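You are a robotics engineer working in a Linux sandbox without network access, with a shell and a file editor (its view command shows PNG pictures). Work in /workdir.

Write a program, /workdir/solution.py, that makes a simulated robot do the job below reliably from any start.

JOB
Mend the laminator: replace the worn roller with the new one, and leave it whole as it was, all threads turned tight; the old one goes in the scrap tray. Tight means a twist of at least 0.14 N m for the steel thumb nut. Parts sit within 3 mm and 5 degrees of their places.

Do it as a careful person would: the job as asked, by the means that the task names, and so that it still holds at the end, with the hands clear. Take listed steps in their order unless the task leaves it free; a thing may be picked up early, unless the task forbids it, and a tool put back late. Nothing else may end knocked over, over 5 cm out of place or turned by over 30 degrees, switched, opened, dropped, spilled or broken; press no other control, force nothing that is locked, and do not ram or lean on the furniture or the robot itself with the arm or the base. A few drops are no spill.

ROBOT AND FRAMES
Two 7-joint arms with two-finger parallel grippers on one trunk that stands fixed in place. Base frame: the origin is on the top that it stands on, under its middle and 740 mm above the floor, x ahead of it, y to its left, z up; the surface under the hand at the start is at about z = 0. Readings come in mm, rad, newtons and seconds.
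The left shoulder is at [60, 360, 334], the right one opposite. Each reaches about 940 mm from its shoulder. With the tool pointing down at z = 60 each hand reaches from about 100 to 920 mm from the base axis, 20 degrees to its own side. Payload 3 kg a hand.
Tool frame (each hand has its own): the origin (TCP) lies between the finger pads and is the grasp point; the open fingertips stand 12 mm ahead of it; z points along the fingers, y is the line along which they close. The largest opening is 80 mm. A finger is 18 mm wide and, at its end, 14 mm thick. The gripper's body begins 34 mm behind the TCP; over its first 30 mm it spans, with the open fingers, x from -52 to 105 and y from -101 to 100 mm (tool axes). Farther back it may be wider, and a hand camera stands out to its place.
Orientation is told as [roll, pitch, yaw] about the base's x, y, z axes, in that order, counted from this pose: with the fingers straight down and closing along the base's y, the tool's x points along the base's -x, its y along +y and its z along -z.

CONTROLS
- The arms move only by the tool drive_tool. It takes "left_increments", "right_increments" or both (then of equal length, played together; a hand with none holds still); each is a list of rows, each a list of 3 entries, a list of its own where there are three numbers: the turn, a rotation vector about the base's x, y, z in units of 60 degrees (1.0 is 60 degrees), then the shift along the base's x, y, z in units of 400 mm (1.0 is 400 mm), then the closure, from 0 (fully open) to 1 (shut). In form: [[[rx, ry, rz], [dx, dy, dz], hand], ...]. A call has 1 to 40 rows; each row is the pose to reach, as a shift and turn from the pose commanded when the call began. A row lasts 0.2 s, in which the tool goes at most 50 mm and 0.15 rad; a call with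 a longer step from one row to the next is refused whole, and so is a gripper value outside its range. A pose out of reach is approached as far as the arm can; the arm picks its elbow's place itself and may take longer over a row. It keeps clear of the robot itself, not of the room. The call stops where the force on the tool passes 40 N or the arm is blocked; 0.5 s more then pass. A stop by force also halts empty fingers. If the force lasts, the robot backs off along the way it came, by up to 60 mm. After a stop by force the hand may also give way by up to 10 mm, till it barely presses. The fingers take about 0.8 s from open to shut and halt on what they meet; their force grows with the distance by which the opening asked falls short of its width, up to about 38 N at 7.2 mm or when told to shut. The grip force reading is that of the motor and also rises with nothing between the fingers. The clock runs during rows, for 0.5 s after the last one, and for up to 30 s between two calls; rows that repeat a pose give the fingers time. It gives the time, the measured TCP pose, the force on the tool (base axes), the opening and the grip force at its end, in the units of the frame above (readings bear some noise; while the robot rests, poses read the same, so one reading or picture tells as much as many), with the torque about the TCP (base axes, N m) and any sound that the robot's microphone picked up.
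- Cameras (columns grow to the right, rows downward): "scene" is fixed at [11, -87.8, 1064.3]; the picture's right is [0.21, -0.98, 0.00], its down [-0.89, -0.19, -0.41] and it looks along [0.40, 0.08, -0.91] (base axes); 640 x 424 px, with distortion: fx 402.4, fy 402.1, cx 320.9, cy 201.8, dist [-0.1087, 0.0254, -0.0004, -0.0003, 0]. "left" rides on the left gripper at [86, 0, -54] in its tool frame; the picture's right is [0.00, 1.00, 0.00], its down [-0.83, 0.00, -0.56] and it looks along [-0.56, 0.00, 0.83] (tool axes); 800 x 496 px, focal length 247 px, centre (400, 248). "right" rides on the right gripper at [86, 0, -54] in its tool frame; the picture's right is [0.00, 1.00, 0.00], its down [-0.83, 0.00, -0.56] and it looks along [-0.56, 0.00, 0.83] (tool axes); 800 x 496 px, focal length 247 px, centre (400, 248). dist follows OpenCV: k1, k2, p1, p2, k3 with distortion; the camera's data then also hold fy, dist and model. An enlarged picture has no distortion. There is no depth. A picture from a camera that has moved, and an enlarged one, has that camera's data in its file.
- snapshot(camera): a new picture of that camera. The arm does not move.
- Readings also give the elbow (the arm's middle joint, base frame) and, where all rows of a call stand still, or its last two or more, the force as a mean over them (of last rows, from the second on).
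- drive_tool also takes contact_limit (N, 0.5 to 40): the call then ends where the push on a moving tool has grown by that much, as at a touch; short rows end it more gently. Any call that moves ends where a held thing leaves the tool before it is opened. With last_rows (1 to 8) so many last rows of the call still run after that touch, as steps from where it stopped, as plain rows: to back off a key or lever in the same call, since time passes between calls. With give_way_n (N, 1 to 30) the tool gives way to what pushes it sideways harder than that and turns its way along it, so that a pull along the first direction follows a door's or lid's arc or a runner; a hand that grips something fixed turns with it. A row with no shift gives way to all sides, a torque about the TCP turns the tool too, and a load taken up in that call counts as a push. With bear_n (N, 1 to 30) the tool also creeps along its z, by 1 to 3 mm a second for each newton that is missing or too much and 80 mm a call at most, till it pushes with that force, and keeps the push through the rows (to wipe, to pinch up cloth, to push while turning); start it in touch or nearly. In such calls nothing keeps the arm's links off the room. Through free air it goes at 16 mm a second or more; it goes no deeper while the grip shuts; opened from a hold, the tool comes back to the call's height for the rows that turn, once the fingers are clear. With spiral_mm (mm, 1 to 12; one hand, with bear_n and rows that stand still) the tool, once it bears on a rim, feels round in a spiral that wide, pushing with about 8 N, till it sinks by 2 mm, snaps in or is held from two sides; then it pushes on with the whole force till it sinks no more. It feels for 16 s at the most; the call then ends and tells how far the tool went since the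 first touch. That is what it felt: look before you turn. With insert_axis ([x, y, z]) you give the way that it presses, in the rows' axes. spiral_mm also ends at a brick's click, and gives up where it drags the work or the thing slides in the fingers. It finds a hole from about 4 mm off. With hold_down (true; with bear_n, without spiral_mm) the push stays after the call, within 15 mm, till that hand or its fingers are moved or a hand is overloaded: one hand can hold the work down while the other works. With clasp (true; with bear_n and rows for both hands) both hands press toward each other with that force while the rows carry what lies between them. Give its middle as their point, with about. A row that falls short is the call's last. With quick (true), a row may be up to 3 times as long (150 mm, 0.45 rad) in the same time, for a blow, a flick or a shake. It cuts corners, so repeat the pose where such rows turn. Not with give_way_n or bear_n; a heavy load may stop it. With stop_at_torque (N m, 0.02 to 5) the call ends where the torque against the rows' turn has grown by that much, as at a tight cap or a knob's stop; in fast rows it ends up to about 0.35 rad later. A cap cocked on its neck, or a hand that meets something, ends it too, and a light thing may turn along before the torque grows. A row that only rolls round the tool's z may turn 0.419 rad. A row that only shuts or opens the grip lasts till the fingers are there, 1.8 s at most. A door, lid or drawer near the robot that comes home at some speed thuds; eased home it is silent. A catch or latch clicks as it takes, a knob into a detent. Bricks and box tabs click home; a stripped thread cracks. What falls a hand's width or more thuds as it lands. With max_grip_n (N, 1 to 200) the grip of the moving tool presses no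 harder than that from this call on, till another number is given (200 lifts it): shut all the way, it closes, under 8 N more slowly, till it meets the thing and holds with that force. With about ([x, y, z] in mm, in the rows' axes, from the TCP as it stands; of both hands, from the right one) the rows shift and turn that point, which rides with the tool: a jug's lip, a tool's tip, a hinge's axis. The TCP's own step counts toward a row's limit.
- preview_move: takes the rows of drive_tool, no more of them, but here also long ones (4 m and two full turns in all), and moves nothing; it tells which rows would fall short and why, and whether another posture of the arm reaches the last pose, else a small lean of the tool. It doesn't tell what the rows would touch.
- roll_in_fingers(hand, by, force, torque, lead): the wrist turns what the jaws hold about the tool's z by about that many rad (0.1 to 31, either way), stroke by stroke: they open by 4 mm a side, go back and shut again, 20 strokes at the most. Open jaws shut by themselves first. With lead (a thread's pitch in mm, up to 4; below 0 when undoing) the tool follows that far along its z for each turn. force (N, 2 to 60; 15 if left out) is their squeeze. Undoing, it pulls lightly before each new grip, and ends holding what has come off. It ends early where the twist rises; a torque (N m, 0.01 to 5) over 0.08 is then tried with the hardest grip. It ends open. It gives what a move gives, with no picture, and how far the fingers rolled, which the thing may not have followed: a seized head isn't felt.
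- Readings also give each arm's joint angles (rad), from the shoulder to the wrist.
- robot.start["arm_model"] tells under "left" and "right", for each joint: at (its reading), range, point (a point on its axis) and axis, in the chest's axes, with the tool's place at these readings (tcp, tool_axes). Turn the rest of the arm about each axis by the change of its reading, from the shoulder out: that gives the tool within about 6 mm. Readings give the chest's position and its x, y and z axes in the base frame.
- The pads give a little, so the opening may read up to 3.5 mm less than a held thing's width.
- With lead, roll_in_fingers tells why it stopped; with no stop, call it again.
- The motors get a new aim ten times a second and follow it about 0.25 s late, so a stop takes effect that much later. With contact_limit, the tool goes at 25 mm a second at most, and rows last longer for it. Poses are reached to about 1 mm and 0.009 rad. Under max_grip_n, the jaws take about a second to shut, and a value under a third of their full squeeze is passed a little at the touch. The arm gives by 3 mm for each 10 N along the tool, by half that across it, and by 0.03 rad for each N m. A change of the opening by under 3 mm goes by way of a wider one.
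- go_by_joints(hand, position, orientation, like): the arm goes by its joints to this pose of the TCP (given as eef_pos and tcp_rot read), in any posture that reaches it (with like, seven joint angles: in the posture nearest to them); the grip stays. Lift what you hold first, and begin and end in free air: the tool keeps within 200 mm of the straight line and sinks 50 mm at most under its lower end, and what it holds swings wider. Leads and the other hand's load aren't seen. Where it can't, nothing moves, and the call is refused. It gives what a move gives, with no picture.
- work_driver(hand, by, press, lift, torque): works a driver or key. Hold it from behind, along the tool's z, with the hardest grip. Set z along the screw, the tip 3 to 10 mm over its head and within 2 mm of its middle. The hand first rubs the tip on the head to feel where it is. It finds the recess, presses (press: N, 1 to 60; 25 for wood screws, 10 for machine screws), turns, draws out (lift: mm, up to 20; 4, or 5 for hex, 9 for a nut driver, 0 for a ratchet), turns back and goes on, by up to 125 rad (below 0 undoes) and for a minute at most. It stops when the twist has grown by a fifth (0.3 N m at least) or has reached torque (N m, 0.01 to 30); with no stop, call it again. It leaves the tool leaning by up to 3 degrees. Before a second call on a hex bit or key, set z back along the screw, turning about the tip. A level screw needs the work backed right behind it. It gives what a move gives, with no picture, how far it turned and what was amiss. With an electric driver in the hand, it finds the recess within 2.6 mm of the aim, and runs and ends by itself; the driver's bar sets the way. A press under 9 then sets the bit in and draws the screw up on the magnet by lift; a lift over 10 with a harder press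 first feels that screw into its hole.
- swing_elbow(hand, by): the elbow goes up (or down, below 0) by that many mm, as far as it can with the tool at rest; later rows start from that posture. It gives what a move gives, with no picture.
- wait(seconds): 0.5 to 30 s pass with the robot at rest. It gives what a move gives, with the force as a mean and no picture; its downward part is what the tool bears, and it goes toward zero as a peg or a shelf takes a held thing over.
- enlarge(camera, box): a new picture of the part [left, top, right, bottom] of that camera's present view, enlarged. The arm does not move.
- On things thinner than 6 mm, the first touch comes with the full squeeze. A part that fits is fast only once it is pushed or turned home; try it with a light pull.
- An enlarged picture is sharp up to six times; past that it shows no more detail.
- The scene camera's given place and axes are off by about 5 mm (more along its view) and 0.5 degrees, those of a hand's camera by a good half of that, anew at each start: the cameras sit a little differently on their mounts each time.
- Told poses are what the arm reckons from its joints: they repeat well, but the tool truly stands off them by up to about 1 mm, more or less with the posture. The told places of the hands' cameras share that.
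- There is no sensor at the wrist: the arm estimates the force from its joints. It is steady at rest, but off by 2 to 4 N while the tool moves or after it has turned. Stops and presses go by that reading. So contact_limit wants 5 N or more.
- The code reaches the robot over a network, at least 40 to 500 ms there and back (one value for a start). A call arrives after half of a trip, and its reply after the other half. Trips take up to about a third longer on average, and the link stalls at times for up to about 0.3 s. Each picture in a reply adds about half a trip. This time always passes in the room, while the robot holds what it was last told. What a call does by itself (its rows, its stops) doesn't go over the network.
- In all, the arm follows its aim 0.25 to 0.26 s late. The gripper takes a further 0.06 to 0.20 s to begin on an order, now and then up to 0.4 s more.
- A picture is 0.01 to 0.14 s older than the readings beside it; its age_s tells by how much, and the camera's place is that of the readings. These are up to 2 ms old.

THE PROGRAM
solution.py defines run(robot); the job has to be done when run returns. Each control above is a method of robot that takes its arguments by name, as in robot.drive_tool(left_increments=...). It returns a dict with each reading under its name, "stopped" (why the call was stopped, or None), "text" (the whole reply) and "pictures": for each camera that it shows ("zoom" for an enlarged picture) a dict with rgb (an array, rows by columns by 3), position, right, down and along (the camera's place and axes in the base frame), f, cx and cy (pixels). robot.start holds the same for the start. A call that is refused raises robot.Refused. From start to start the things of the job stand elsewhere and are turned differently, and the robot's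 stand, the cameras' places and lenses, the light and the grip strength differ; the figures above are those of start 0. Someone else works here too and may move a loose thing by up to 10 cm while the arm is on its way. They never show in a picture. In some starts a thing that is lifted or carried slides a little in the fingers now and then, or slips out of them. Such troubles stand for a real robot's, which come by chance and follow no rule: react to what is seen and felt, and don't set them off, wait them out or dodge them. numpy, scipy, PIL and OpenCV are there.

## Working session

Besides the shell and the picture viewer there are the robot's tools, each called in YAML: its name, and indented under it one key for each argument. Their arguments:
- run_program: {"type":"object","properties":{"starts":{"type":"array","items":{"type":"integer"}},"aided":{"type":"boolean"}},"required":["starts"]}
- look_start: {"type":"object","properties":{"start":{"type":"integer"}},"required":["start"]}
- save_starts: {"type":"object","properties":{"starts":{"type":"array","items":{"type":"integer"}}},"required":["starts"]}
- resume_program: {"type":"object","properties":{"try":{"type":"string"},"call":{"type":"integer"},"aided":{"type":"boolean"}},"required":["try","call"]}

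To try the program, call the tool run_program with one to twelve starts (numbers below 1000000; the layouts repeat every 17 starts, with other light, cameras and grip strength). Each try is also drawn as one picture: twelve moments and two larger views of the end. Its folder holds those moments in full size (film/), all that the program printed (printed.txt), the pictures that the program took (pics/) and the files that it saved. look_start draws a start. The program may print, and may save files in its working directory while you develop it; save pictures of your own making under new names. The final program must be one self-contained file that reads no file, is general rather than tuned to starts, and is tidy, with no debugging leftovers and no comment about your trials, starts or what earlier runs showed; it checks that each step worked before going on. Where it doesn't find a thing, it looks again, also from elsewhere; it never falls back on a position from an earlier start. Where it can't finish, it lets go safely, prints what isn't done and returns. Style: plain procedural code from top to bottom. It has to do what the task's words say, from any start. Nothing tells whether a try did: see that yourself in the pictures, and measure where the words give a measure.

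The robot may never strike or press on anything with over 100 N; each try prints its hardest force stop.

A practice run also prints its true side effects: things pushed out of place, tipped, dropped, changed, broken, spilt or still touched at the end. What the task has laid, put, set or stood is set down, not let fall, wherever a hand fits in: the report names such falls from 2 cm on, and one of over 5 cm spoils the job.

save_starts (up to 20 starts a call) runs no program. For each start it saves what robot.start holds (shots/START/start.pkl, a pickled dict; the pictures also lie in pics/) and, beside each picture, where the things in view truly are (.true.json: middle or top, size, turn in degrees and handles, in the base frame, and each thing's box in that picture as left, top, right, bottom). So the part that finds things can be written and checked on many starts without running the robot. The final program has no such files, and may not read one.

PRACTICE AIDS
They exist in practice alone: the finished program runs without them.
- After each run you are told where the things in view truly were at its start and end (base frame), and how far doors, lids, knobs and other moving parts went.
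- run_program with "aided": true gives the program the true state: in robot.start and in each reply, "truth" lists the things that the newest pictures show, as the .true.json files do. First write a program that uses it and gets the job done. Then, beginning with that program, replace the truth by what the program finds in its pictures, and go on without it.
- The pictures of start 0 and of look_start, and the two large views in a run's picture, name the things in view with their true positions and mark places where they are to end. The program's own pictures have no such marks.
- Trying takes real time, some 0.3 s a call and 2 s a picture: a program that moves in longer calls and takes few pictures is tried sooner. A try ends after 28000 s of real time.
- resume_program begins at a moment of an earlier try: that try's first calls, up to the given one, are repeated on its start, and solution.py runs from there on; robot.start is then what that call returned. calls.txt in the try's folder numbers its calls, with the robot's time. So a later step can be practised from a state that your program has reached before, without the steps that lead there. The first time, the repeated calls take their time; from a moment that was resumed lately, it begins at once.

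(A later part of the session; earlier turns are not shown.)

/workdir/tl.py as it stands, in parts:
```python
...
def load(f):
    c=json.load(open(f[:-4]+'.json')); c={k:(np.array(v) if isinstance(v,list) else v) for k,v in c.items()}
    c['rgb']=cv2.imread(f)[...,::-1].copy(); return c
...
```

```bash
cd /workdir; ls runs/043_start199/pics | tr '\n' ' '; echo; grep -n -E "roll_in" runs/043_start19*/calls.txt runs/043_start20*/calls.txt | awk '{print $1,$2}' | tr '\n' ' '
```

```text
000_left.json 000_left.png 000_right.json 000_right.png 000_scene.json 000_scene.png 009_left.json 009_left.png 010_right.json 010_right.png 011_left.json 011_left.png 012_right.json 012_right.png 013_left.json 013_left.png 014_right.json 014_right.png 015_zoom.json 015_zoom.png 017_zoom.json 017_zoom.png 023_left.json 023_left.png 027_left.json 027_left.png 031_left.json 031_left.png 038_left.json 038_left.png 047_right.json 047_right.png 051_right.json 051_right.png 057_right.json 057_right.png 062_right.json 062_right.png 068_left.json 068_left.png 069_right.json 069_right.png 070_zoom.json 070_zoom.png 071_zoom.json 071_zoom.png 072_left.json 072_left.png 074_right.json 074_right.png 075_zoom.json 075_zoom.png 083_left.json 083_left.png 087_left.json 087_left.png 091_left.json 091_left.png 095_left.json 095_left.png 109_left.json 109_left.png 115_left.json 115_left.png 116_zoom.json 116_zoom.png 122_left.json 122_left.png 123_right.json 123_right.png 124_zoom.json 124_zoom.png 132_left.json 132_left.png 136_left.json 136_left.png 140_left.json 140_left.png 151_left.json 151_left.png 157_left.json 157_left.png 158_zoom.json 158_zoom.png 164_left.json 164_left.png 165_right.json 165_right.png 166_zoom.json 166_zoom.png 180_left.json 180_left.png 186_left.json 186_left.png 191_left.json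 191_left.png 192_right.json 192_right.png 205_left.json 205_left.png 206_right.json 206_right.png 207_left.json 207_left.png 213_left.json 213_left.png 219_left.json 219_left.png 220_right.json 220_right.png 221_zoom.json 221_zoom.png 225_right.json 225_right.png 226_zoom.json 226_zoom.png 228_right.json 228_right.png 229_zoom.json 229_zoom.png 232_right.json 232_right.png 246_right.json 246_right.png 252_right.json 252_right.png 253_zoom.json 253_zoom.png 259_left.json 259_left.png 260_right.json 260_right.png 261_zoom.json 261_zoom.png 266_left.json 266_left.png 269_left.json 269_left.png 276_left.json 276_left.png 284_left.json 284_left.png 290_left.json 290_left.png 291_right.json 291_right.png 292_zoom.json 292_zoom.png 296_left.json 296_left.png 299_left.json 299_left.png 308_left.json 308_left.png 315_left.json 315_left.png 320_left.json 320_left.png 321_right.json 321_right.png 322_zoom.json 322_zoom.png 326_left.json 326_left.png 327_zoom.json 327_zoom.png 330_left.json 330_left.png 337_left.json 337_left.png 342_left.json 342_left.png 346_left.json 346_left.png 357_left.json 357_left.png 363_left.json 363_left.png 364_right.json 364_right.png 365_zoom.json 365_zoom.png 369_left.json 369_left.png 370_zoom.json 370_zoom.png 373_left.json 373_left.png 380_left.json 380_left.png 386_left.json 386_left.png 390_left.json 390_left.png 405_left.json 405_left.png 412_left.json 412_left.png 413_right.json 413_right.png 414_zoom.json 414_zoom.png 
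runs/043_start192/calls.txt:60:60 178.7 runs/043_start192/calls.txt:63:63 255.9 runs/043_start192/calls.txt:66:66 316.3 runs/043_start192/calls.txt:92:92 436.0 runs/043_start192/calls.txt:95:95 512.4 runs/043_start192/calls.txt:98:98 559.6 runs/043_start192/calls.txt:253:253 956.2 runs/043_start192/calls.txt:256:256 1020.1 runs/043_start192/calls.txt:259:259 1045.5 runs/043_start192/calls.txt:296:296 1179.0 runs/043_start192/calls.txt:299:299 1242.7 runs/043_start192/calls.txt:302:302 1269.2 runs/043_start193/calls.txt:64:64 168.2 runs/043_start193/calls.txt:67:67 232.6 runs/043_start193/calls.txt:70:70 294.8 runs/043_start193/calls.txt:100:100 401.5 runs/043_start193/calls.txt:103:103 467.6 runs/043_start193/calls.txt:106:106 534.5 runs/043_start193/calls.txt:270:270 898.1 runs/043_start193/calls.txt:273:273 964.7 runs/043_start193/calls.txt:276:276 1013.9 runs/043_start193/calls.txt:312:312 1141.8 runs/043_start193/calls.txt:315:315 1206.4 runs/043_start193/calls.txt:318:318 1233.7 runs/043_start194/calls.txt:65:65 172.7 runs/043_start194/calls.txt:68:68 250.0 runs/043_start194/calls.txt:71:71 297.5 runs/043_start194/calls.txt:101:101 409.3 runs/043_start194/calls.txt:104:104 474.3 runs/043_start194/calls.txt:107:107 539.7 runs/043_start194/calls.txt:269:269 900.6 runs/043_start194/calls.txt:272:272 965.9 runs/043_start194/calls.txt:275:275 993.6 runs/043_start194/calls.txt:310:310 1113.7 runs/043_start194/calls.txt:313:313 1179.8 runs/043_start194/calls.txt:316:316 1218.1 runs/043_start194/calls.txt:334:334 1251.2 runs/043_start195/calls.txt:63:63 173.2 runs/043_start195/calls.txt:66:66 250.2 runs/043_start195/calls.txt:69:69 283.1 runs/043_start195/calls.txt:98:98 402.1 runs/043_start195/calls.txt:101:101 477.6 runs/043_start195/calls.txt:104:104 524.0 runs/043_start195/calls.txt:259:259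 865.7 runs/043_start195/calls.txt:262:262 930.3 runs/043_start195/calls.txt:265:265 975.3 runs/043_start195/calls.txt:283:283 1005.9 runs/043_start195/calls.txt:322:322 1122.1 runs/043_start195/calls.txt:325:325 1185.7 runs/043_start195/calls.txt:328:328 1213.7 runs/043_start196/calls.txt:65:65 172.9 runs/043_start196/calls.txt:68:68 236.3 runs/043_start196/calls.txt:71:71 301.5 runs/043_start196/calls.txt:105:105 420.4 runs/043_start196/calls.txt:108:108 495.0 runs/043_start196/calls.txt:111:111 555.2 runs/043_start196/calls.txt:304:304 962.2 runs/043_start196/calls.txt:307:307 1025.3 runs/043_start196/calls.txt:310:310 1060.0 runs/043_start196/calls.txt:347:347 1173.0 runs/043_start196/calls.txt:350:350 1236.3 runs/043_start196/calls.txt:353:353 1261.7 runs/043_start196/calls.txt:371:371 1289.6 runs/043_start197/calls.txt:67:67 176.5 runs/043_start197/calls.txt:70:70 253.7 runs/043_start197/calls.txt:73:73 326.2 runs/043_start197/calls.txt:108:108 451.6 runs/043_start197/calls.txt:111:111 527.4 runs/043_start197/calls.txt:114:114 572.6 runs/043_start197/calls.txt:317:317 1011.5 runs/043_start197/calls.txt:320:320 1075.9 runs/043_start197/calls.txt:323:323 1104.2 runs/043_start197/calls.txt:360:360 1222.2 runs/043_start197/calls.txt:363:363 1285.0 runs/043_start197/calls.txt:366:366 1310.6 runs/043_start198/calls.txt:62:62 171.7 runs/043_start198/calls.txt:65:65 247.2 runs/043_start198/calls.txt:68:68 330.7 runs/043_start198/calls.txt:101:101 452.6 runs/043_start198/calls.txt:104:104 528.0 runs/043_start198/calls.txt:107:107 575.0 runs/043_start198/calls.txt:284:284 975.8 runs/043_start198/calls.txt:287:287 1039.5 runs/043_start198/calls.txt:290:290 1065.6 runs/043_start198/calls.txt:326:326 1192.2 runs/043_start198/calls.txt:329:329 1255.5 runs/043_start198/calls.txt:332:332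 1282.1 runs/043_start198/calls.txt:350:350 1312.6 runs/043_start199/calls.txt:66:66 195.6 runs/043_start199/calls.txt:69:69 273.9 runs/043_start199/calls.txt:72:72 340.5 runs/043_start199/calls.txt:109:109 475.5 runs/043_start199/calls.txt:112:112 553.4 runs/043_start199/calls.txt:115:115 615.8 runs/043_start199/calls.txt:307:307 1071.3 runs/043_start199/calls.txt:310:310 1145.3 runs/043_start199/calls.txt:348:348 1274.4 runs/043_start199/calls.txt:351:351 1345.3 runs/043_start200/calls.txt:64:64 184.3 runs/043_start200/calls.txt:67:67 262.1 runs/043_start200/calls.txt:70:70 322.9 runs/043_start200/calls.txt:100:100 449.9 runs/043_start200/calls.txt:103:103 527.3 runs/043_start200/calls.txt:106:106 574.1 runs/043_start200/calls.txt:264:264 946.5 runs/043_start200/calls.txt:267:267 1010.1 runs/043_start200/calls.txt:270:270 1039.0 runs/043_start200/calls.txt:308:308 1168.3 runs/043_start200/calls.txt:311:311 1233.4 runs/043_start200/calls.txt:314:314 1262.6 runs/043_start201/calls.txt:62:62 162.6 runs/043_start201/calls.txt:65:65 237.2 runs/043_start201/calls.txt:68:68 297.8 runs/043_start201/calls.txt:96:96 413.7 runs/043_start201/calls.txt:99:99 489.2 runs/043_start201/calls.txt:102:102 565.4 runs/043_start201/calls.txt:265:265 920.4 runs/043_start201/calls.txt:268:268 983.7 runs/043_start201/calls.txt:271:271 1009.7 runs/043_start201/calls.txt:309:309 1127.9 runs/043_start201/calls.txt:312:312 1190.0 runs/043_start201/calls.txt:315:315 1216.5 
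```

```bash
cd /workdir; python3 - <<'E'
from PIL import Image, ImageDraw
import json
names=['083_left','087_left','276_left','284_left','315_left','320_left','346_left','357_left','363_left','386_left','390_left','405_left']
W=Image.new('RGB',(640*3,400*4))
for i,n in enumerate(names):
    im=Image.open(f'runs/043_start199/pics/{n}.png').convert('RGB').crop((240,130,560,330)).resize((640,400),Image.LANCZOS)
    j=json.load(open(f'runs/043_start199/pics/{n}.json'))
    ImageDraw.Draw(im).text((5,5),n+' '+str(j.get('position')),fill=(255,255,0))
    W.paste(im,((i%3)*640,(i//3)*400))
W.save('m199.png')
print(j)
E
sed -n 430,660p solution.py
```

```text
{'position': [344.9, -244.7, 227.5], 'right': [0.9527, -0.3039, -0.0001], 'down': [-0.2509, -0.7869, 0.5637], 'along': [-0.1714, -0.537, -0.826], 'f': 247.2, 'cx': 400.0, 'cy': 248.0, 'age_s': 0.089}
    view['open'] = np.zeros(tones.shape[:2], np.uint8)
    view['open'][3:int(np.clip(project(view, arm['p'] + arm['R'] @ [22, 0, -33])[0][1], 3, len(tones) - 3)), 3:-3] = 1
    covers = [(FINGER + [0, arm['width'] / 2, 0]) * [1, side, 1] for side in (-1, 1)]
    if past_load and arm['holds'] is not None:
        covers += [arm['offset'] + 1.05 * corners @ arm['axes'].T for corners, _ in arm['holds']['kind']['parts']]
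    for corners in covers:
        pixels = project(view, arm['p'] + corners @ arm['R'].T)[0]
        cv2.fillConvexPoly(view['open'], cv2.convexHull(pixels.round().astype(np.int32)), 0)
    return view


def remounted(view, error):
    return dict(view, eye=view['eye'] + view['axes'] @ error[:3], axes=view['axes'] @ turn(error[3:]))


def project(view, points):
    """Pixels of points, and the pixels per mm there."""
    d = (points - view['eye']) @ view['axes']
    scale = view['f'] / np.maximum(d[..., 2], 5)
    return view['centre'] + d[..., :2] * scale[..., None], scale


def in_sight(view, pixels):
    """Inside the picture and not behind the gripper."""
    return ndimage.map_coordinates(view['open'], [pixels[..., 1], pixels[..., 0]], order=0) > 0


def tones_at(view, pixels):
    return cv2.remap(view['tones'], pixels.astype(np.float32), None, cv2.INTER_LINEAR, borderMode=cv2.BORDER_REPLICATE)


def specks(tones):
    """Where small greyish things stand out from the bench round them."""
    levels = (tones * [160, 160, 60] + 128).clip(0, 255).astype(np.uint8)
    around = cv2.medianBlur(levels, 25) - 128.0
    return ((norm(levels - 128.0 - around) > 12) & (np.abs(tones[..., 0]) < 0.35) & (tones[..., 1] - tones[..., 0] < 0.05)
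            & (np.abs(around[..., 1] - around[..., 0]) < 18))


def search(view, kind, z, weights):
    """The best match for a kind of thing whose middle is at height z, over the map's cells that have a weight."""
    grain, half = CELL / 3, np.array(kind['patch']) / 2
    wanted = np.argwhere(weights > 0)
    if not len(wanted):
        return 0.0, None, None
    low, high = np.maximum(wanted.min(0) - int(half[0] / CELL) - 4, 0), wanted.max(0) + int(half[0] / CELL) + 5
    weights = np.kron(weights[low[0]:high[0], low[1]:high[1]], np.ones((3, 3)))
    x, y = (np.indices(weights.shape) - 1) * grain
    points = MAP[low[0], low[1]] + np.stack([x, y, 0 * x + z], -1)
    pixels = project(view, points + kind['size'][2] / 4 * UP)[0]
    tones = tones_at(view, pixels)
    match = specks(tones) if kind is NUTS[1] else kind['tones'](*np.moveaxis(tones, -1, 0))
    match = np.where(in_sight(view, pixels), match, np.float32(0.2))
    side = np.arange(-int((half[0] + 40) / grain), int((half[0] + 40) / grain) + 1) * grain
    around = np.stack(np.meshgrid(side, side, indexing='ij'), -1)
    best = (-1.0, None, None)
    for yaw in np.radians(np.arange(0, 180, 4) if half[0] > half[1] else [0]):
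        out = (np.abs(around @ rot_z(yaw)[:2, :2]) - half).max(-1)
        patch, border = out < 0, (out > 9) & (out < 20)
        score = weights * cv2.filter2D(match, -1, patch / patch.sum() - border / border.sum(), borderType=cv2.BORDER_CONSTANT)
        if score.max() > best[0]:
            spots = points[score > score.max() - 0.003]
            best = (score.max(), spots[len(spots) // 2], rot_z(yaw))
    return best


def outline(view, corners, p, R):
    """Points round the outline of a convex part (in the thing's own axes), their pixels and outward normals."""
    pixels = project(view, p + corners @ R.T)[0]
    ring = cv2.convexHull(pixels.astype(np.float32), returnPoints=False)[:, 0]
    ahead = np.roll(ring, -1)
    normals = (pixels[ahead] - pixels[ring])[:, ::-1] * [1, -1]
    normals *= (np.sign((normals * (pixels[ring] - pixels.mean(0))).sum(1)) / (norm(normals) + 1e-9))[:, None]
    n = 1 + (norm(corners[ahead] - corners[ring]) / 2.5).astype(int)
    side = np.repeat(np.arange(len(n)), n)
    t = ((np.arange(n.sum()) - (n.cumsum() - n)[side] + 0.5) / n[side])[:, None]
    points = (1 - t) * corners[ring[side]] + t * corners[ahead[side]]
    return points, project(view, p + points @ R.T)[0], normals[side]


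def visible_outlines(view, parts, p, R):
    """Points, pixels, normals, tints and weights of the parts' outlines, where no gripper or other part hides them."""
    eye, rows = (view['eye'] - p) @ R, []
    lines = [outline(view, corners, p, R) + (corners.min(0), corners.max(0)) for corners, _ in parts]
    for (points, pixels, normals, low, high), (_, tint) in zip(lines, parts):
        seen = in_sight(view, pixels)
        for _, border, outward, start, end in lines:
            if (end - start).min() > 1 and ((start > high - 0.5) & (eye > start) | (end < low + 0.5) & (eye < end)).any():
                seen &= (pixels @ outward.T - (border * outward).sum(1)).max(1) > 1.5
        rows.append(np.c_[points, pixels, normals, np.tile(np.r_[tint, 1 / np.sqrt(seen.sum() + 1)], (len(seen), 1))][seen])
    return np.split(np.concatenate(rows), [3, 5, 7, 10], 1)


def contrast(view, pixels, across, tints):
    step = tones_at(view, pixels - across) - tones_at(view, pixels + across)
    return np.where(tints.any(-1), (step * tints).sum(-1), norm(step * [2, 2, 1]))


def slide_into_place(view, parts, p, R, reach):
    """The level shift of up to reach mm that lays the outlines best on the picture's edges."""
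    steps = np.linspace(-reach, reach, 25)
    shifts = np.stack(np.meshgrid(steps, steps, [0.0]), -1).reshape(-1, 3)
    points, _, normals, tints, weights = visible_outlines(view, parts, p, R)
    if not len(points):
        return p
    pixels, scale = project(view, p + points @ R.T + shifts[:, None])
    edge = contrast(view, pixels, normals * np.maximum(1.2, scale * reach / 12)[..., None], tints)
    return p + shifts[(np.clip(edge, 0, 0.25) @ weights[:, 0] - 0.002 * norm(shifts)).argmax()]


def fit(view, parts, p, R, slack, reach=8.0):
    """The pose that lays the parts' outlines on the picture's edges, and the share of them that lie on one."""
    start, change, t = slide_into_place(view, parts, p, R, reach), np.zeros(6), np.linspace(-1, 1, 33)
    for span in (4.0, 2.5, 1.5, 1.0, 0.7):
        place, axes = start + R @ change[:3], R @ turn(change[3:])
        points, pixels, normals, tints, _ = visible_outlines(view, parts, place, axes)
        if len(points) < 20:
            return p, R, 0.0
        reaches = span * project(view, place + points @ axes.T)[1][:, None]
        wide, across = np.maximum(reaches, 2.5) * normals, np.maximum(reaches / 10, 1.2) * normals
        edge = contrast(view, pixels[:, None] + t[:, None] * wide[:, None], across[:, None], tints[:, None])
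        best = t[(edge * (1 - 0.4 * t ** 2)).argmax(1)]
        edges, pulls = pixels + best[:, None] * wide, normals / np.maximum(reaches / 5, 0.6)
        crosswise, lengthwise = contrast(view, edges[None], np.array([across, across[:, ::-1] * [1, -1]]), ANY)
        sharp = (edge.max(1) > 0.05 + np.median(edge, 1).clip(0) / 2) & (np.abs(best) < 1) & (lengthwise < 0.8 * crosswise)

        def misses(c):
            return ((project(view, start + R @ c[:3] + points @ (R @ turn(c[3:])).T)[0] - edges) * pulls).sum(1)[sharp]

        change = least_squares(lambda c: np.r_[np.arcsinh(misses(c)), c / slack], change, x_scale=slack, max_nfev=15).x
    return start + R @ change[:3], R @ turn(change[3:]), (np.abs(misses(change)) < 3).sum() / len(points)


def best_fit(view, parts, guesses, slack, reach=8.0):
    return max((fit(view, parts, p, R, slack, reach) for p, R in guesses), key=lambda found: found[2])


def look(robot, hand, past_load=True):
    return as_view(note(robot.snapshot(camera=hand))['pictures'][hand], hand, past_load)


def enlarged(robot, view, p, radius):
    """An enlarged view of a ball round p, or the same view if that would gain little."""
    (pixel, scale), size = project(view, p), np.array(view['open'].shape[::-1])
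    factor = min(6, 3 / scale, size[1] / (2 * radius * scale))
    if factor < 1.5:
        return view
    corner = np.clip(pixel - size / factor / 2, 0, size - size / factor)
    box = np.r_[corner, corner + size / factor].astype(int).tolist()
    return as_view(robot.enlarge(camera=view['hand'], box=box)['pictures']['zoom'], view['hand'])


# ---------------------------------------------------------------- getting to know the bench

def gap_to(thing, points):
    """Level distance from points to the ground that a thing covers, below 0 inside."""
    out = np.abs((points - thing['p']) @ level(thing['R']))[..., :2] - np.divide(thing['kind']['size'][:2], 2)
    return norm(np.maximum(out, 0)) + np.minimum(out.max(-1), 0)


def lying():
    return [thing for thing in S['things'] if not thing['seated'] and thing['p'] is not None]


def park(robot, hand):
    """Raise the hand to where its camera overlooks the bench."""
    place = np.array([400, 330 * np.sign(S[hand]['shoulder'][1]), 520])
    if norm(S[hand]['p'] - place) > 10:
        travel(robot, hand, [(place, tool_axes(0, 0.55), None, 0)])


def over_bar(points):
    return gap_to(dict(S['frame'], kind=BAR), points) < 0


def rest_height(kind, p):
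    """Height of the middle of a thing that lies level at p: on the bench, in the tray or, for a nut, on the bar."""
    if 'quarters' in kind and p[2] > 112 and over_bar(p):
        return kind['size'][2] / 2 + 108
    return kind['size'][2] / 2 + 4 * (kind is not TRAY and S['tray']['p'] is not None and gap_to(S['tray'], p) < 0)


def towards(view, p, z):
    """The point at height z on the line of sight through p."""
    return view['eye'] + (p - view['eye']) * (z - view['eye'][2]) / (p[2] - view['eye'][2])


def open_bench(view, thing):
    """The map's cells where only this thing may lie, and that nothing tall hides from a view."""
    rays = [(MAP + (view['eye'] - MAP) * z / view['eye'][2], z) for z in np.arange(0, min(280, view['eye'][2]), 20)]
    others = [S['frame']] + [other for other in lying() if other is not thing and other['kind'] is not TRAY]
    return np.all([read_map(S['heights'], ray) <= z for ray, z in rays] + [gap_to(other, MAP) > 8 for other in others], 0)


def glimpses(views, thing, radius):
    """Views and rough poses that show the thing's tones: first on open bench, then on top of other things."""
    kind, weights = thing['kind'], 1.0 * S['bench']
    low = last = kind['size'][2] / 2
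    if thing['p'] is not None:
        far, last = norm((MAP - thing['p'])[..., :2]), thing['p'][2]
        weights *= (far < radius) * (1 - 0.15 * np.minimum(far / 150, 1))
    dull = last < low + 5 and (kind is WORN or 'quarters' in kind)
    clear = [open_bench(view, thing) if dull else 1 for view in views]
    on_top, on_bar, anywhere = ([cells] * len(views) for cells in (gap_to(S['frame'], MAP) < 20, over_bar(MAP), 1))
    untried = [weights.copy() for _ in views]
    plain, faint = NUTS[:2] if 'quarters' in kind else (kind, kind)
    for looks, z, where in ((kind, last, clear), (plain, low + 108, on_top), (faint, low, clear), (plain, low, clear),
                            (faint, low, clear), (plain, low, anywhere), (plain, low + 112, on_bar), (plain, low + 90, on_top),
                            (plain, low + 35, anywhere), (plain, low + 112, on_bar), (faint, low, anywhere)):
        found = [search(view, looks, z, left * cells) for view, left, cells in zip(views, untried, where)]
        for k in np.argsort([-score for score, _, _ in found]):
            score, p, R = found[k]
            if score > 0.2:
                untried[k] *= norm((MAP - p)[..., :2]) > 24
                yield views[k], p, R


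def hunches(views, thing):
    """Views and places to look at first for a nut or the tray, which are easily missed: a stud nearby, and its last place."""
    if thing['p'] is None or thing['kind']['patch'] not in (NUT['patch'], TRAY['patch']):
        return
    tops = S['frame']['p'] + NUT_TOPS @ S['frame']['R'].T
    for p in [top - 2 * UP for top in tops if norm((top - thing['p'])[:2]) < 50] + [thing['p']]:
        view = min(views, key=lambda v: norm(v['eye'] - p))
        if thing['kind'] is TRAY or in_sight(view, project(view, p[None])[0])[0]:
            yield view, p, thing['R']


def level_guesses(view, thing, p, R):
    """Ways in which a thing seen towards p may lie level on the bench: (kind, place, axes)."""
    guesses = [(kind, towards(view, p, rest_height(kind, p)), R @ rot_z(k * np.pi / 6))
```

View /workdir/m199.png

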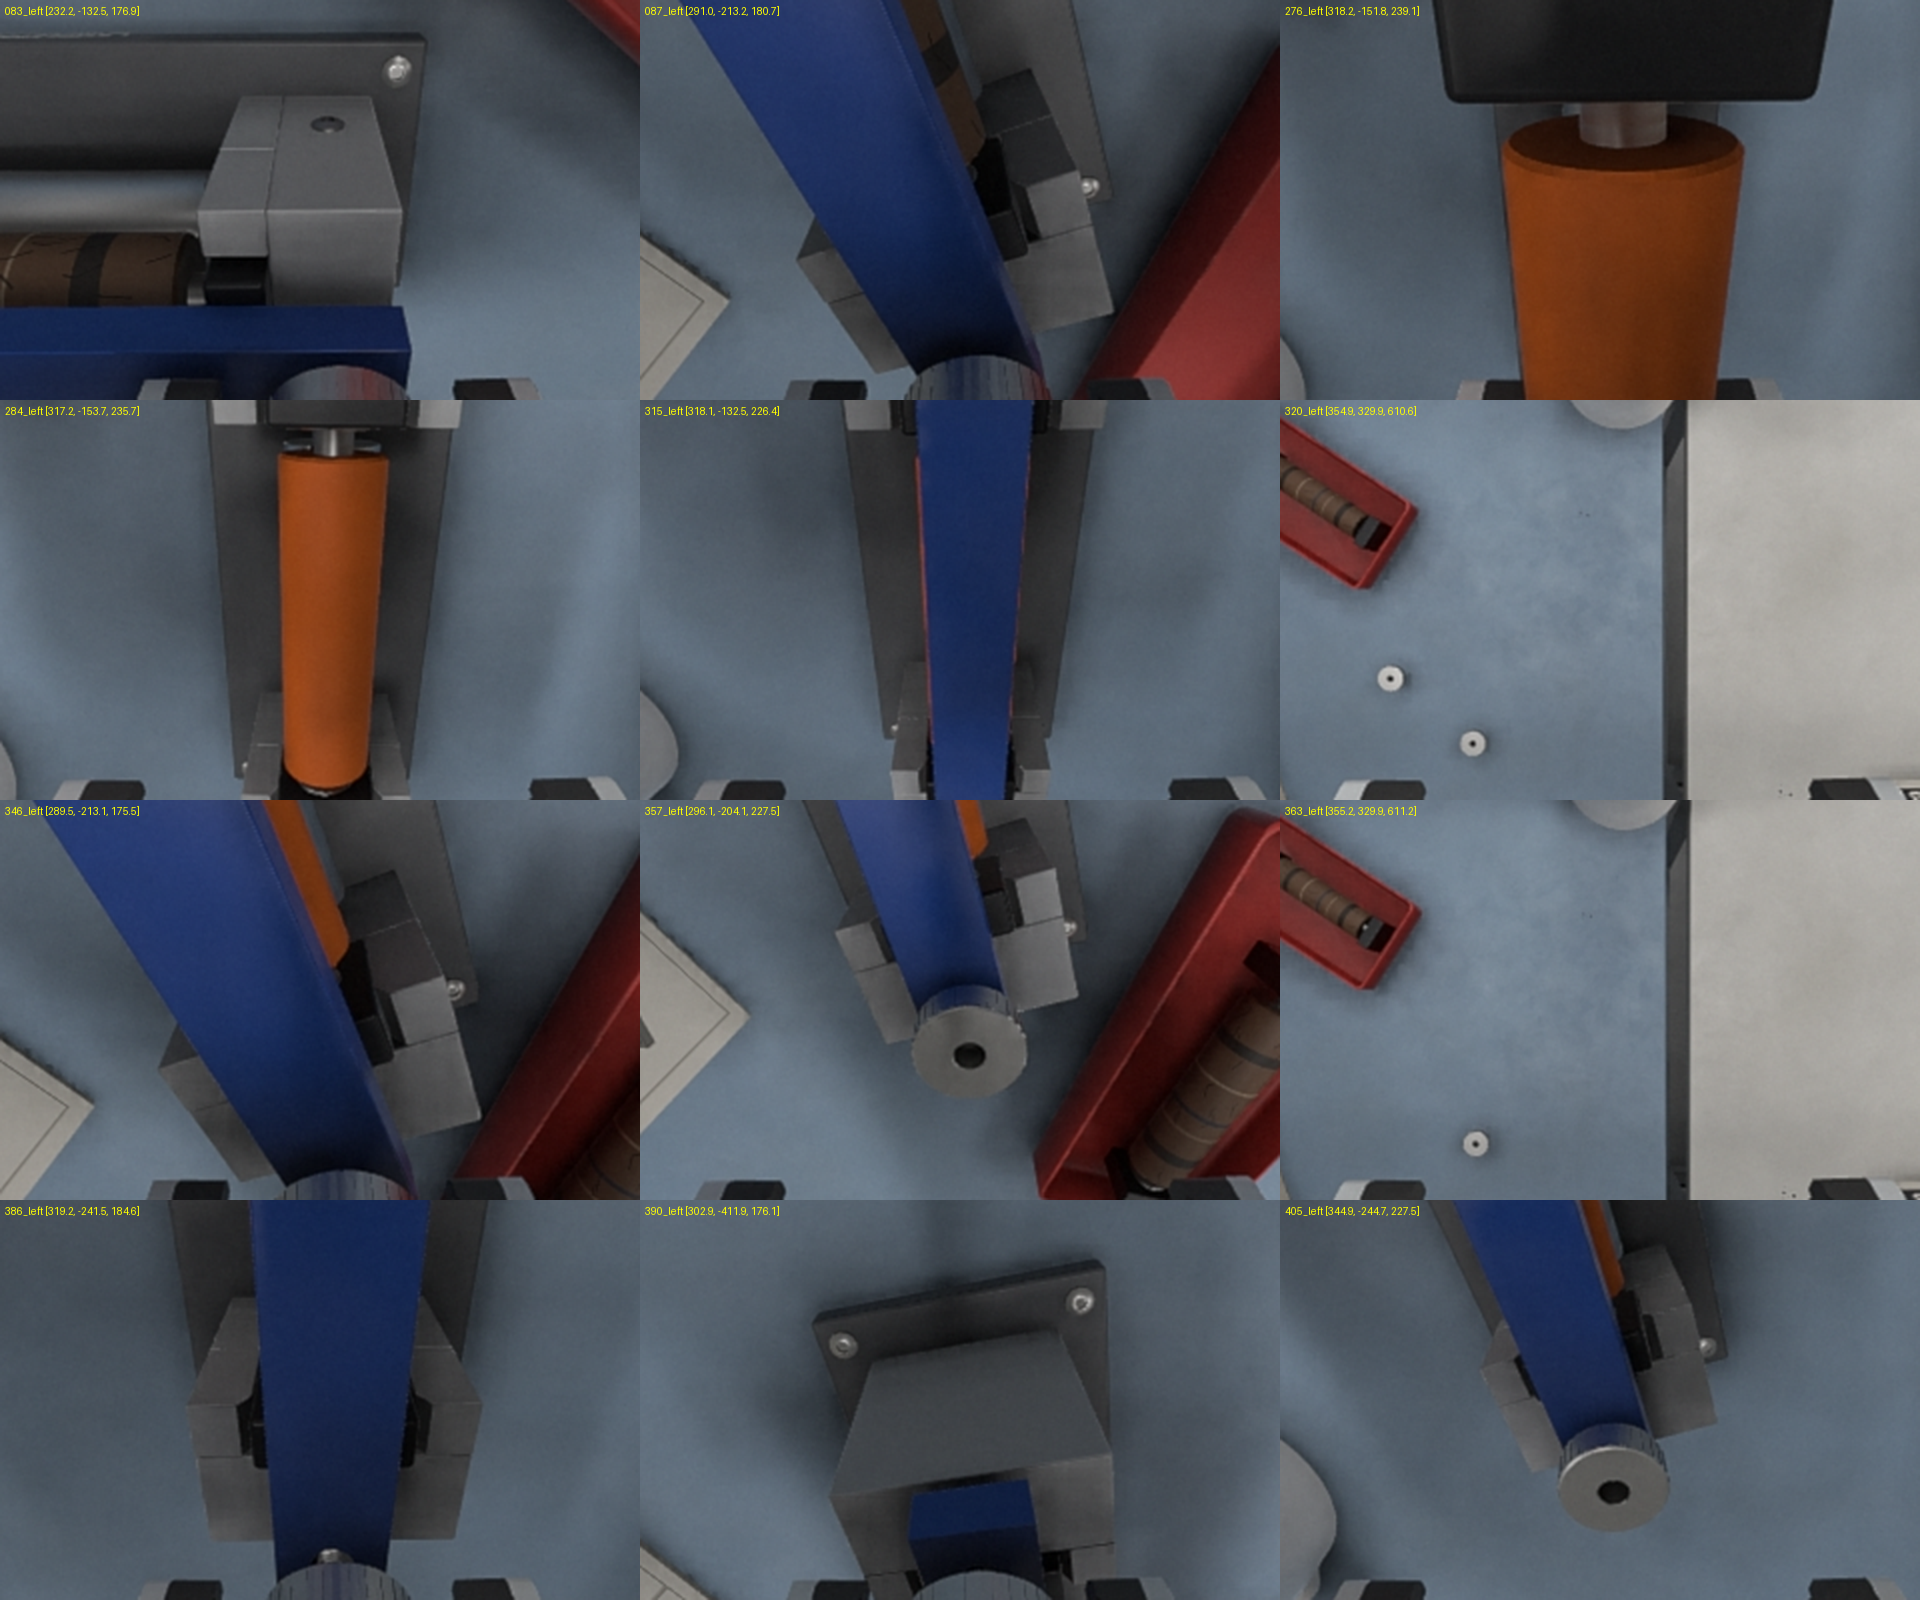

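```bash
cd /workdir; cat > rolls.py <<'E'
import glob,re,json,sys
for d in sorted(glob.glob('runs/03[789]_*')+glob.glob('runs/04[23]_*')):
    L=[l.split() for l in open(d+'/calls.txt')]
    out=[];grp=[]
    for i,l in enumerate(L):
        if l[3]=='roll_in_fingers':
            if grp and int(l[0])-grp[-1][0]>4: out.append(grp);grp=[]
            grp.append((int(l[0]),float(l[1])-float(L[i-1][1])))
    if grp: out.append(grp)
    print(d[5:],' | '.join('+'.join('%d'%t for _,t in g) for g in out))
E
python3 rolls.py; sed -n 395,432p solution.py; sed -n 866,920p solution.py
```

```text
037_start142 74+74+59 | 62+76+59 | 65+63+35 | 61+62+37
037_start143 75+62+60 | 72+75+45 | 75 | 63+62+35 | 64+62+37
037_start144 61+72+44 | 70+75+45 | 64+62+35 | 66+62+24
037_start145 62+75+86 | 75+73+45 | 64+63+34 | 64+61+25
037_start146 73+73+69 | 62+73+57 | 63+62+23 | 12 | 64+61+33 | 13
037_start147 70+75+58 | 63+74+85 | 64+62+26 | 64+62+26
037_start148 75+62+90 | 75+72+44 | 66+62+25 | 63+60+42
037_start149 70+73+44 | 73+73+68 | 65+61+25 | 66+60+23
037_start150 69+75+45 | 71+74+69 | 65+61+33 | 66+60+24
037_start151 63+74+69 | 72+75+69 | 61+61+37 | 66+63+26
037_start152 70+74+59 | 75+75+46 | 63+62+37 | 66+63+25
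037_start153 74+74+44 | 69+74+58 | 64+61+23 | 63+60+25
038_start154 63+75+45 | 72+74+69 | 67+64+36 | 67+63+26
038_start155 76+74 | 31 | 62+75+59 | 65+62+37 | 64+63+37
038_start156 69+75+58 | 74+74+44 | 61+62+35 | 63+61+25
038_start157 71+73+44 | 74+74+43 | 65+61+24 | 12 | 63+61+40
038_start158 72+62+73 | 76+75+63 | 65+63+27 | 67+64+26
038_start159 62+75+74 | 71+75+71 | 64+63+38 | 66+63+25
038_start160 74+73 | 30 | 69+74+71 | 63+62+35 | 64+61+33
038_start161 74+73+45 | 74+73+45 | 64+62+34 | 62+61+37
038_start162 73+75+45 | 62+74+83 | 66+61+33 | 67+63+25
038_start163 71+62+74 | 76+75+85 | 65+63+25 | 68+64+27
038_start164 70+75+71 | 75+73+62 | 64+61+25 | 65+61+24
038_start165 75+76+72 | 72+75+45 | 66+64+36 | 65+63+35
039_start166 71+76+45 | 63+75+59 | 67+64+24 | 66+64+25
039_start167 75+77+45 | 75+73+45 | 66+61+25 | 64+62+34
039_start168 63+74+44 | 75+74+69 | 64+61+34 | 13 | 65+63+24
039_start169 72+75+76 | 62+74+72 | 60+62+38 | 64+62+26
039_start170 72+76+59 | 73+62+74 | 64+62+34 | 68+64+25
039_start171 75+74+82 | 75+73+31
039_start172 62+75+45 | 76+76+71 | 60+62+48 | 65+62+26
039_start173 71+74+45 | 74+74+44 | 64+62+36 | 65+61+27
039_start174 73+74+59 | 72+73+69 | 66+63+26
039_start175 70+73+59 | 63+74+58 | 65+62+33 | 13 | 65+62+35
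039_start176 74+72+59 | 62+75+59 | 61+62+36 | 12 | 65+61+36
039_start177 74+73 | 23 | 72+74+70 | 71 | 63+61+26 | 63+62+36
042_start180 73+74+71 | 63+63+74 | 66+63+28 | 66+63+25
042_start181 71+62+73 | 72+75+46 | 66+63+33 | 67+62+25
042_start182 71+74+77 | 71+72+44 | 66+62+26 | 64+60+25
042_start183 62+75+59 | 71+74+46 | 65+63+27 | 66+63+26
042_start184 74+73+46 | 70+73+44 | 63+62+46 | 64+61+36
042_start185 76+74 | 31 | 62+74+68 | 64+62+34 | 63+60+24
042_start186 71+74+46 | 72+62+59 | 62+60+36 | 66+62+25
042_start187 70+75+72 | 72+73+44 | 64+61+24 | 64+61+24
042_start188 62+74+45 | 62+74+59 | 64+63+36 | 68+63+26
042_start189 63+75+44 | 62+75+60 | 69+65+24 | 64+61+35
042_start190 72+75+61 | 63+62+73 | 67+63+24 | 66+63+25
042_start191 72+75+68 | 75+73+44 | 65+62+25 | 65+60+34
043_start192 69+74+58 | 73+74+44 | 65+61+23 | 65+61+24
043_start193 75+62+60 | 62+64+65 | 64+64+47 | 67+63+25
043_start194 62+75+45 | 62+62+63 | 65+63+25 | 65+64+36 | 13
043_start195 75+74+31 | 73+73+44 | 64+62+43 | 13 | 63+61+26
043_start196 74+61+63 | 69+73+58 | 64+61+33 | 64+61+23 | 12
043_start197 70+75+70 | 73+73+43 | 66+62+26 | 64+61+23
043_start198 70+73+81 | 70+73+45 | 64+61+24 | 64+61+24 | 13
043_start199 73+75+64 | 71+75+59 | 66+71 | 65+68
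043_start200 72+75+58 | 74+75+44 | 65+61+26 | 66+63+27
043_start201 69+73+58 | 73+73+74 | 64+61+24 | 64+60+24
ROLLER = dict(size=(164, 38, 38), patch=(122, 34), tones=lambda r, b, v: (r > 0.5) & (b < -0.3 - 0.3 * r),
              parts=roller_parts(YELLOW), held_parts=roller_parts(YELLOW, 3),
              turns=2, opening=50, widths=(30.3, 36.3), entry=37, press=10, grip=(0, 3, 0.14, 0),
              other_grips=[(shift, 7 if tilt or lean > 0.3 else 3, lean, tilt) for shift in (-48, -24, 0, 24, 48)
                           for lean in (-0.3, 0.14, 0.7 if shift < -40 else 0.48) for tilt in (-0.28, 0, 0.28)])
WORN = dict(ROLLER, tones=lambda r, b, v: (r > 0.2) & (r < 0.6) & (b < -0.2) & (b > -0.55),
            parts=roller_parts(ANY), held_parts=roller_parts(ANY, 3))
TRAY = dict(size=(230, 120, 35), patch=(230, 120), tones=lambda r, b, v: (r > 0.45) & (b > -0.3 - 0.15 * r),
            parts=[(block(230, 120, 35, 3), RED)], turns=2)
MACHINE = dict(BAR, size=(250, 100, 14), patch=(160, 28), parts=BAR['parts'][:1] + [
    (corners + [x, 0, 15.5], tint) for corners, tint in NUT['parts'] for x in (-98, 98)])
LEAFLET = [(np.array([[x, y, z] for x, z in ((0, 0), (153, 265)) for y in (-210, 210)], float), ANY)]
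FRAME_BOXES = [(0, (268, 104, 10)), (0, (134, 34, 57))] + [
    (side * x, size) for x, size in ((89.5, (46, 68, 90)), (98, (8, 8, 121))) for side in (-1, 1)]
NUT_TOPS = np.array([[98, 0, 24], [-98, 0, 24]], float)
FINGER = np.array([[x, y, z] for x in (-12, 12) for y, z in ((-1.5, 14), (16, 14), (-1.5, -12), (38, -34), (4, -34))])

# A pose's support is the share of its outlines that lie on edges in the picture; over SURE it is beyond doubt.
SURE = 0.74

# How far a pose may well be off, along (mm) and about (rad) the thing's own axes.
LEVEL = np.array([20, 20, 0.01, 1e-4, 1e-4, 0.2])
FREE = np.array([30, 30, 30, 0.2, 0.3, 0.3])
LOOSE = np.array([5, 3, 4, 0.02, 0.1, 0.05])
PLUMB = np.array([0.4, 0.4, 4, 1e-4, 1e-4, 1e-4])


def as_view(picture, hand, past_load=True):
    """A hand camera's picture as tones, with the camera's corrected place and axes, and what the hand leaves open."""
    arm = S[hand]
    axes = np.array([picture[k] for k in ('right', 'down', 'along')], float).T
    light = np.log(cv2.GaussianBlur(picture['rgb'].astype(np.float32), (0, 0), 0.8) + 10)
    tones = light @ np.array([[1, 0, 1 / 3], [-1, -1, 1 / 3], [0, 1, 1 / 3]], np.float32) - arm['bench_tones']
    view = remounted(dict(eye=np.array(picture['position'], float), axes=axes, f=picture['f'], tones=tones, hand=hand,
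                          centre=np.array([picture['cx'], picture['cy']], float)), arm['mount'])
    view['open'] = np.zeros(tones.shape[:2], np.uint8)
    view['open'][3:int(np.clip(project(view, arm['p'] + arm['R'] @ [22, 0, -33])[0][1], 3, len(tones) - 3)), 3:-3] = 1
    covers = [(FINGER + [0, arm['width'] / 2, 0]) * [1, side, 1] for side in (-1, 1)]


def nut_pixels(view):
    """Where the tops of the two seated nuts are in a view; NaN for one that is not seen well."""
    frame = S['frame']
    guesses = [(frame['p'] + z * UP, frame['R']) for z in (0, -6, 6, -12, 12)]
    p, R, _ = best_fit(view, MACHINE['parts'], guesses, LEVEL + [0, 0, 8, 0, 0, 0], 24)
    fits = [fit(view, NUT['parts'], top - 8.5 * UP, R, LEVEL + [0, 0, 4, 0, 0, 0]) for top in p + NUT_TOPS @ R.T]
    return [project(view, q + 8.5 * UP)[0] * (1 if support > 0.75 else np.nan) for q, _, support in fits]


def fit_mount(views, nuts):
    """The camera's error on its mount, the laminator's pose and the count of nuts' pixels that agree with them."""
    p, R = S['frame']['p'], S['frame']['R']
    scale = np.array([3, 3, 6, 0.005, 0.005, 0.005, 20, 20, 0.05])

    def offsets(c):
        tops = p + [c[6], c[7], 0] + NUT_TOPS @ (R @ rot_z(c[8])).T
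        return np.array([project(remounted(view, c[:6]), tops)[0] for view in views]) - nuts

    c = least_squares(lambda c: np.r_[np.arcsinh(np.nan_to_num(offsets(c)).ravel() / 0.5), c / scale],
                      np.zeros(9), x_scale=scale).x
    return c[:6], dict(kind=MACHINE, p=p + [c[6], c[7], 0], R=R @ rot_z(c[8])), (norm(offsets(c)) < 2).sum()


def calibrate(robot, hand):
    """Look at the two nuts from four sides, to learn how the camera sits and where this arm meets the laminator."""
    frame, views = S['frame'], []
    away = (frame['p'] - S[hand]['shoulder']) * [1, 1, 0]
    for height, first in ((114, 45), (135, 30), (160, 60)):
        place = frame['p'] + height * UP + away * max(0, 360 / norm(away) - 1)
        goals = [(place, frame['R'] @ tool_axes(np.radians(first + 90 * k)), None, 0) for k in range(4)]
        while np.isfinite(least_cost(hand, goals)):
            goals.pop(travel(robot, hand, goals))
            views.append(look(robot, hand))
        if len(views) > 2:
            mount, seen, agreeing = fit_mount(views, np.array([nut_pixels(view) for view in views]))
            if agreeing >= 6:
                S[hand].update(mount=mount, frame=seen)
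                return park(robot, hand)
    raise Trouble('the %s camera does not see the nuts well' % hand)


# ---------------------------------------------------------------- grips and places

def seat_pose(hand, thing):
    frame = S[hand]['frame']
    return frame['p'] + frame['R'] @ thing['seat'], frame['R']


def hover_over(p):
    """The place from which the tool goes straight down to p: low over open bench, high near tall things."""
    low = p[2] < 40 and read_map(S['room'], np.array([[p[0], p[1], 60]]))[0] > 115
    return np.array([p[0], p[1], p[2] + 72 if low else 174])
```

```bash
cd /workdir; cmp solution.py old/final_3.py && cat > solution.py <<'E'
import numpy as np

def row(rz=0.0, d=(0, 0, 0), c=0.0):
    return [[0, 0, rz / (np.pi / 3)], [x / 400 for x in d], c]

def show(r, tag):
    print(tag, [(t['name'], t.get('centre'), t.get('yaw'), t.get('tilt'), t.get('foot_top_z')) for t in r.get('truth', []) if 'leaf' not in t['name'] and 'scrap' not in t['name']])

def probe(robot):
    robot.drive_tool(left_increments=[row(c=1)], max_grip_n=200)
    r = robot.wait(seconds=0.5)
    rest = r['left_wrist_torque'][2]
    print('pos', r['left_eef_pos'], 'width', r['left_width'], 'rest', rest)
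    out = []
    for k in range(14):
        robot.drive_tool(left_increments=[row(rz=0.015, c=1)])
        r = robot.wait(seconds=0.5)
        out.append((round(r['left_tcp_rot'][2], 3), round(r['left_wrist_torque'][2] - rest, 3)))
    print('undoing', out)
    robot.drive_tool(left_increments=[row(c=0.4)])

def run(robot):
    show(robot.start, 'start')
    show(robot.snapshot(camera='left'), 'left')
    show(robot.snapshot(camera='right'), 'right')
    probe(robot)
    robot.drive_tool(left_increments=[row(d=(0, 0, z), c=0.4) for z in (15, 30, 45, 55)])
    robot.drive_tool(left_increments=[row(rz=-0.21 * k / 8, d=(0, 196 * k / 8, 0), c=0.4) for k in range(1, 9)])
    show(robot.snapshot(camera='left'), 'left')
    robot.drive_tool(left_increments=[row(d=(0, 0, -z), c=0.4) for z in (15, 30, 45, 55)], contact_limit=10)
    probe(robot)
    robot.drive_tool(left_increments=[row(d=(0, 0, z), c=0.4) for z in (15, 30, 45, 55)])
E
```

```text
(no output)
```

resume_program:
  try: "043_start199"
  call: 360
  aided: true

```text
start 199: the program ran to its end; ended at 1446 s after 69 calls; force stops 1, the hardest at 40 N; side effects: none; picture: runs/044_start199/film.png
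truly, at the start (base frame, mm): roller middle [212.0, -525.0, 19.0], turned 18.0 degrees; pressure bar middle [319.0, -230.0, 101.0], turned -90.0 degrees; steel thumb nut middle [319.0, -132.0, 117.0], turned -90.0 degrees; steel thumb nut middle [319.0, -328.0, 117.0], turned -90.0 degrees; worn roller middle [319.0, -230.0, 75.0], turned -90.0 degrees; scrap top [213.0, -13.0, 4.0], turned -124.0 degrees; leaflet middle [602.0, -276.0, 133.0], turned -73.0 degrees
truly, at the end (base frame, mm): roller middle [319.0, -230.0, 75.0], turned 90.0 degrees; pressure bar middle [320.0, -230.0, 101.0], turned -90.0 degrees; steel thumb nut middle [319.0, -132.0, 118.0], turned -45.0 degrees; steel thumb nut middle [319.0, -328.0, 118.0], turned 39.0 degrees; worn roller middle [218.0, 3.0, 23.0], turned -124.0 degrees; scrap top [213.0, -13.0, 4.0], turned -124.0 degrees; scrap tray middle [213.0, -13.0, 18.0], turned -124.0 degrees; leaflet middle [602.0, -276.0, 133.0], turned -73.0 degrees
start [('roller', [319.0, -230.0, 75.0], 90.0, 0, [56.0, 94.0]), ('pressure bar', [319.0, -231.0, 101.0], -90.0, 0, [94.0, 108.0]), ('steel thumb nut', [319.0, -132.0, 118.0], -53.0, 0, [109.0, 126.0]), ('steel thumb nut', [319.0, -328.0, 118.0], 28.0, 0, [110.0, 127.0]), ('worn roller', [218.0, 3.0, 23.0], -124.0, 0, [4.0, 42.0])]
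left [('roller', [319.0, -230.0, 75.0], 90.0, 0, [56.0, 94.0]), ('pressure bar', [319.0, -231.0, 101.0], -90.0, 0, [94.0, 108.0]), ('steel thumb nut', [319.0, -132.0, 118.0], -53.0, 0, [109.0, 126.0]), ('steel thumb nut', [319.0, -328.0, 118.0], 28.0, 0, [110.0, 127.0]), ('worn roller', [218.0, 3.0, 23.0], -124.0, 0, [4.0, 42.0])]
right [('roller', [319.0, -230.0, 75.0], 90.0, 0, [56.0, 94.0]), ('pressure bar', [319.0, -231.0, 101.0], -90.0, 0, [94.0, 108.0]), ('steel thumb nut', [319.0, -132.0, 118.0], -53.0, 0, [109.0, 126.0]), ('steel thumb nut', [319.0, -328.0, 118.0], 28.0, 0, [110.0, 127.0]), ('worn roller', [218.0, 3.0, 23.0], -124.0, 0, [4.0, 42.0])]
pos [318.9, -327.2, 121.1] width 28.7 rest 0.08
undoing [(-1.869, -0.02), (-1.852, -0.03), (-1.84, -0.1), (-1.822, -0.18), (-1.808, -0.11), (-1.792, -0.11), (-1.778, -0.07), (-1.763, -0.02), (-1.749, 0.04), (-1.737, 0.03), (-1.719, -0.05), (-1.702, -0.03), (-1.688, -0.04), (-1.674, -0.03)]
left [('roller', [319.0, -230.0, 75.0], 90.0, 0, [56.0, 94.0]), ('pressure bar', [320.0, -231.0, 101.0], -90.0, 0, [94.0, 108.0]), ('steel thumb nut', [319.0, -132.0, 118.0], -53.0, 0, [109.0, 126.0]), ('steel thumb nut', [319.0, -328.0, 118.0], 39.0, 0, [110.0, 127.0]), ('worn roller', [218.0, 3.0, 23.0], -124.0, 0, [4.0, 42.0])]
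pos [320.3, -130.8, 120.4] width 31.2 rest 0.95
undoing [(-1.841, -0.02), (-1.822, 0.0), (-1.82, -0.84), (-1.81, -0.94), (-1.792, -0.9), (-1.778, -0.91), (-1.761, -0.88), (-1.749, -0.87), (-1.731, -0.89), (-1.716, -1.03), (-1.698, -1.02), (-1.686, -1.1), (-1.67, -1.05), (-1.658, -1.06)]
```

```bash
cd /workdir; cp solution.py old/probe199.py; cp old/final_3.py solution.py; cmp solution.py runs/043_start199/solution.py && echo restored
```

```text
restored
```

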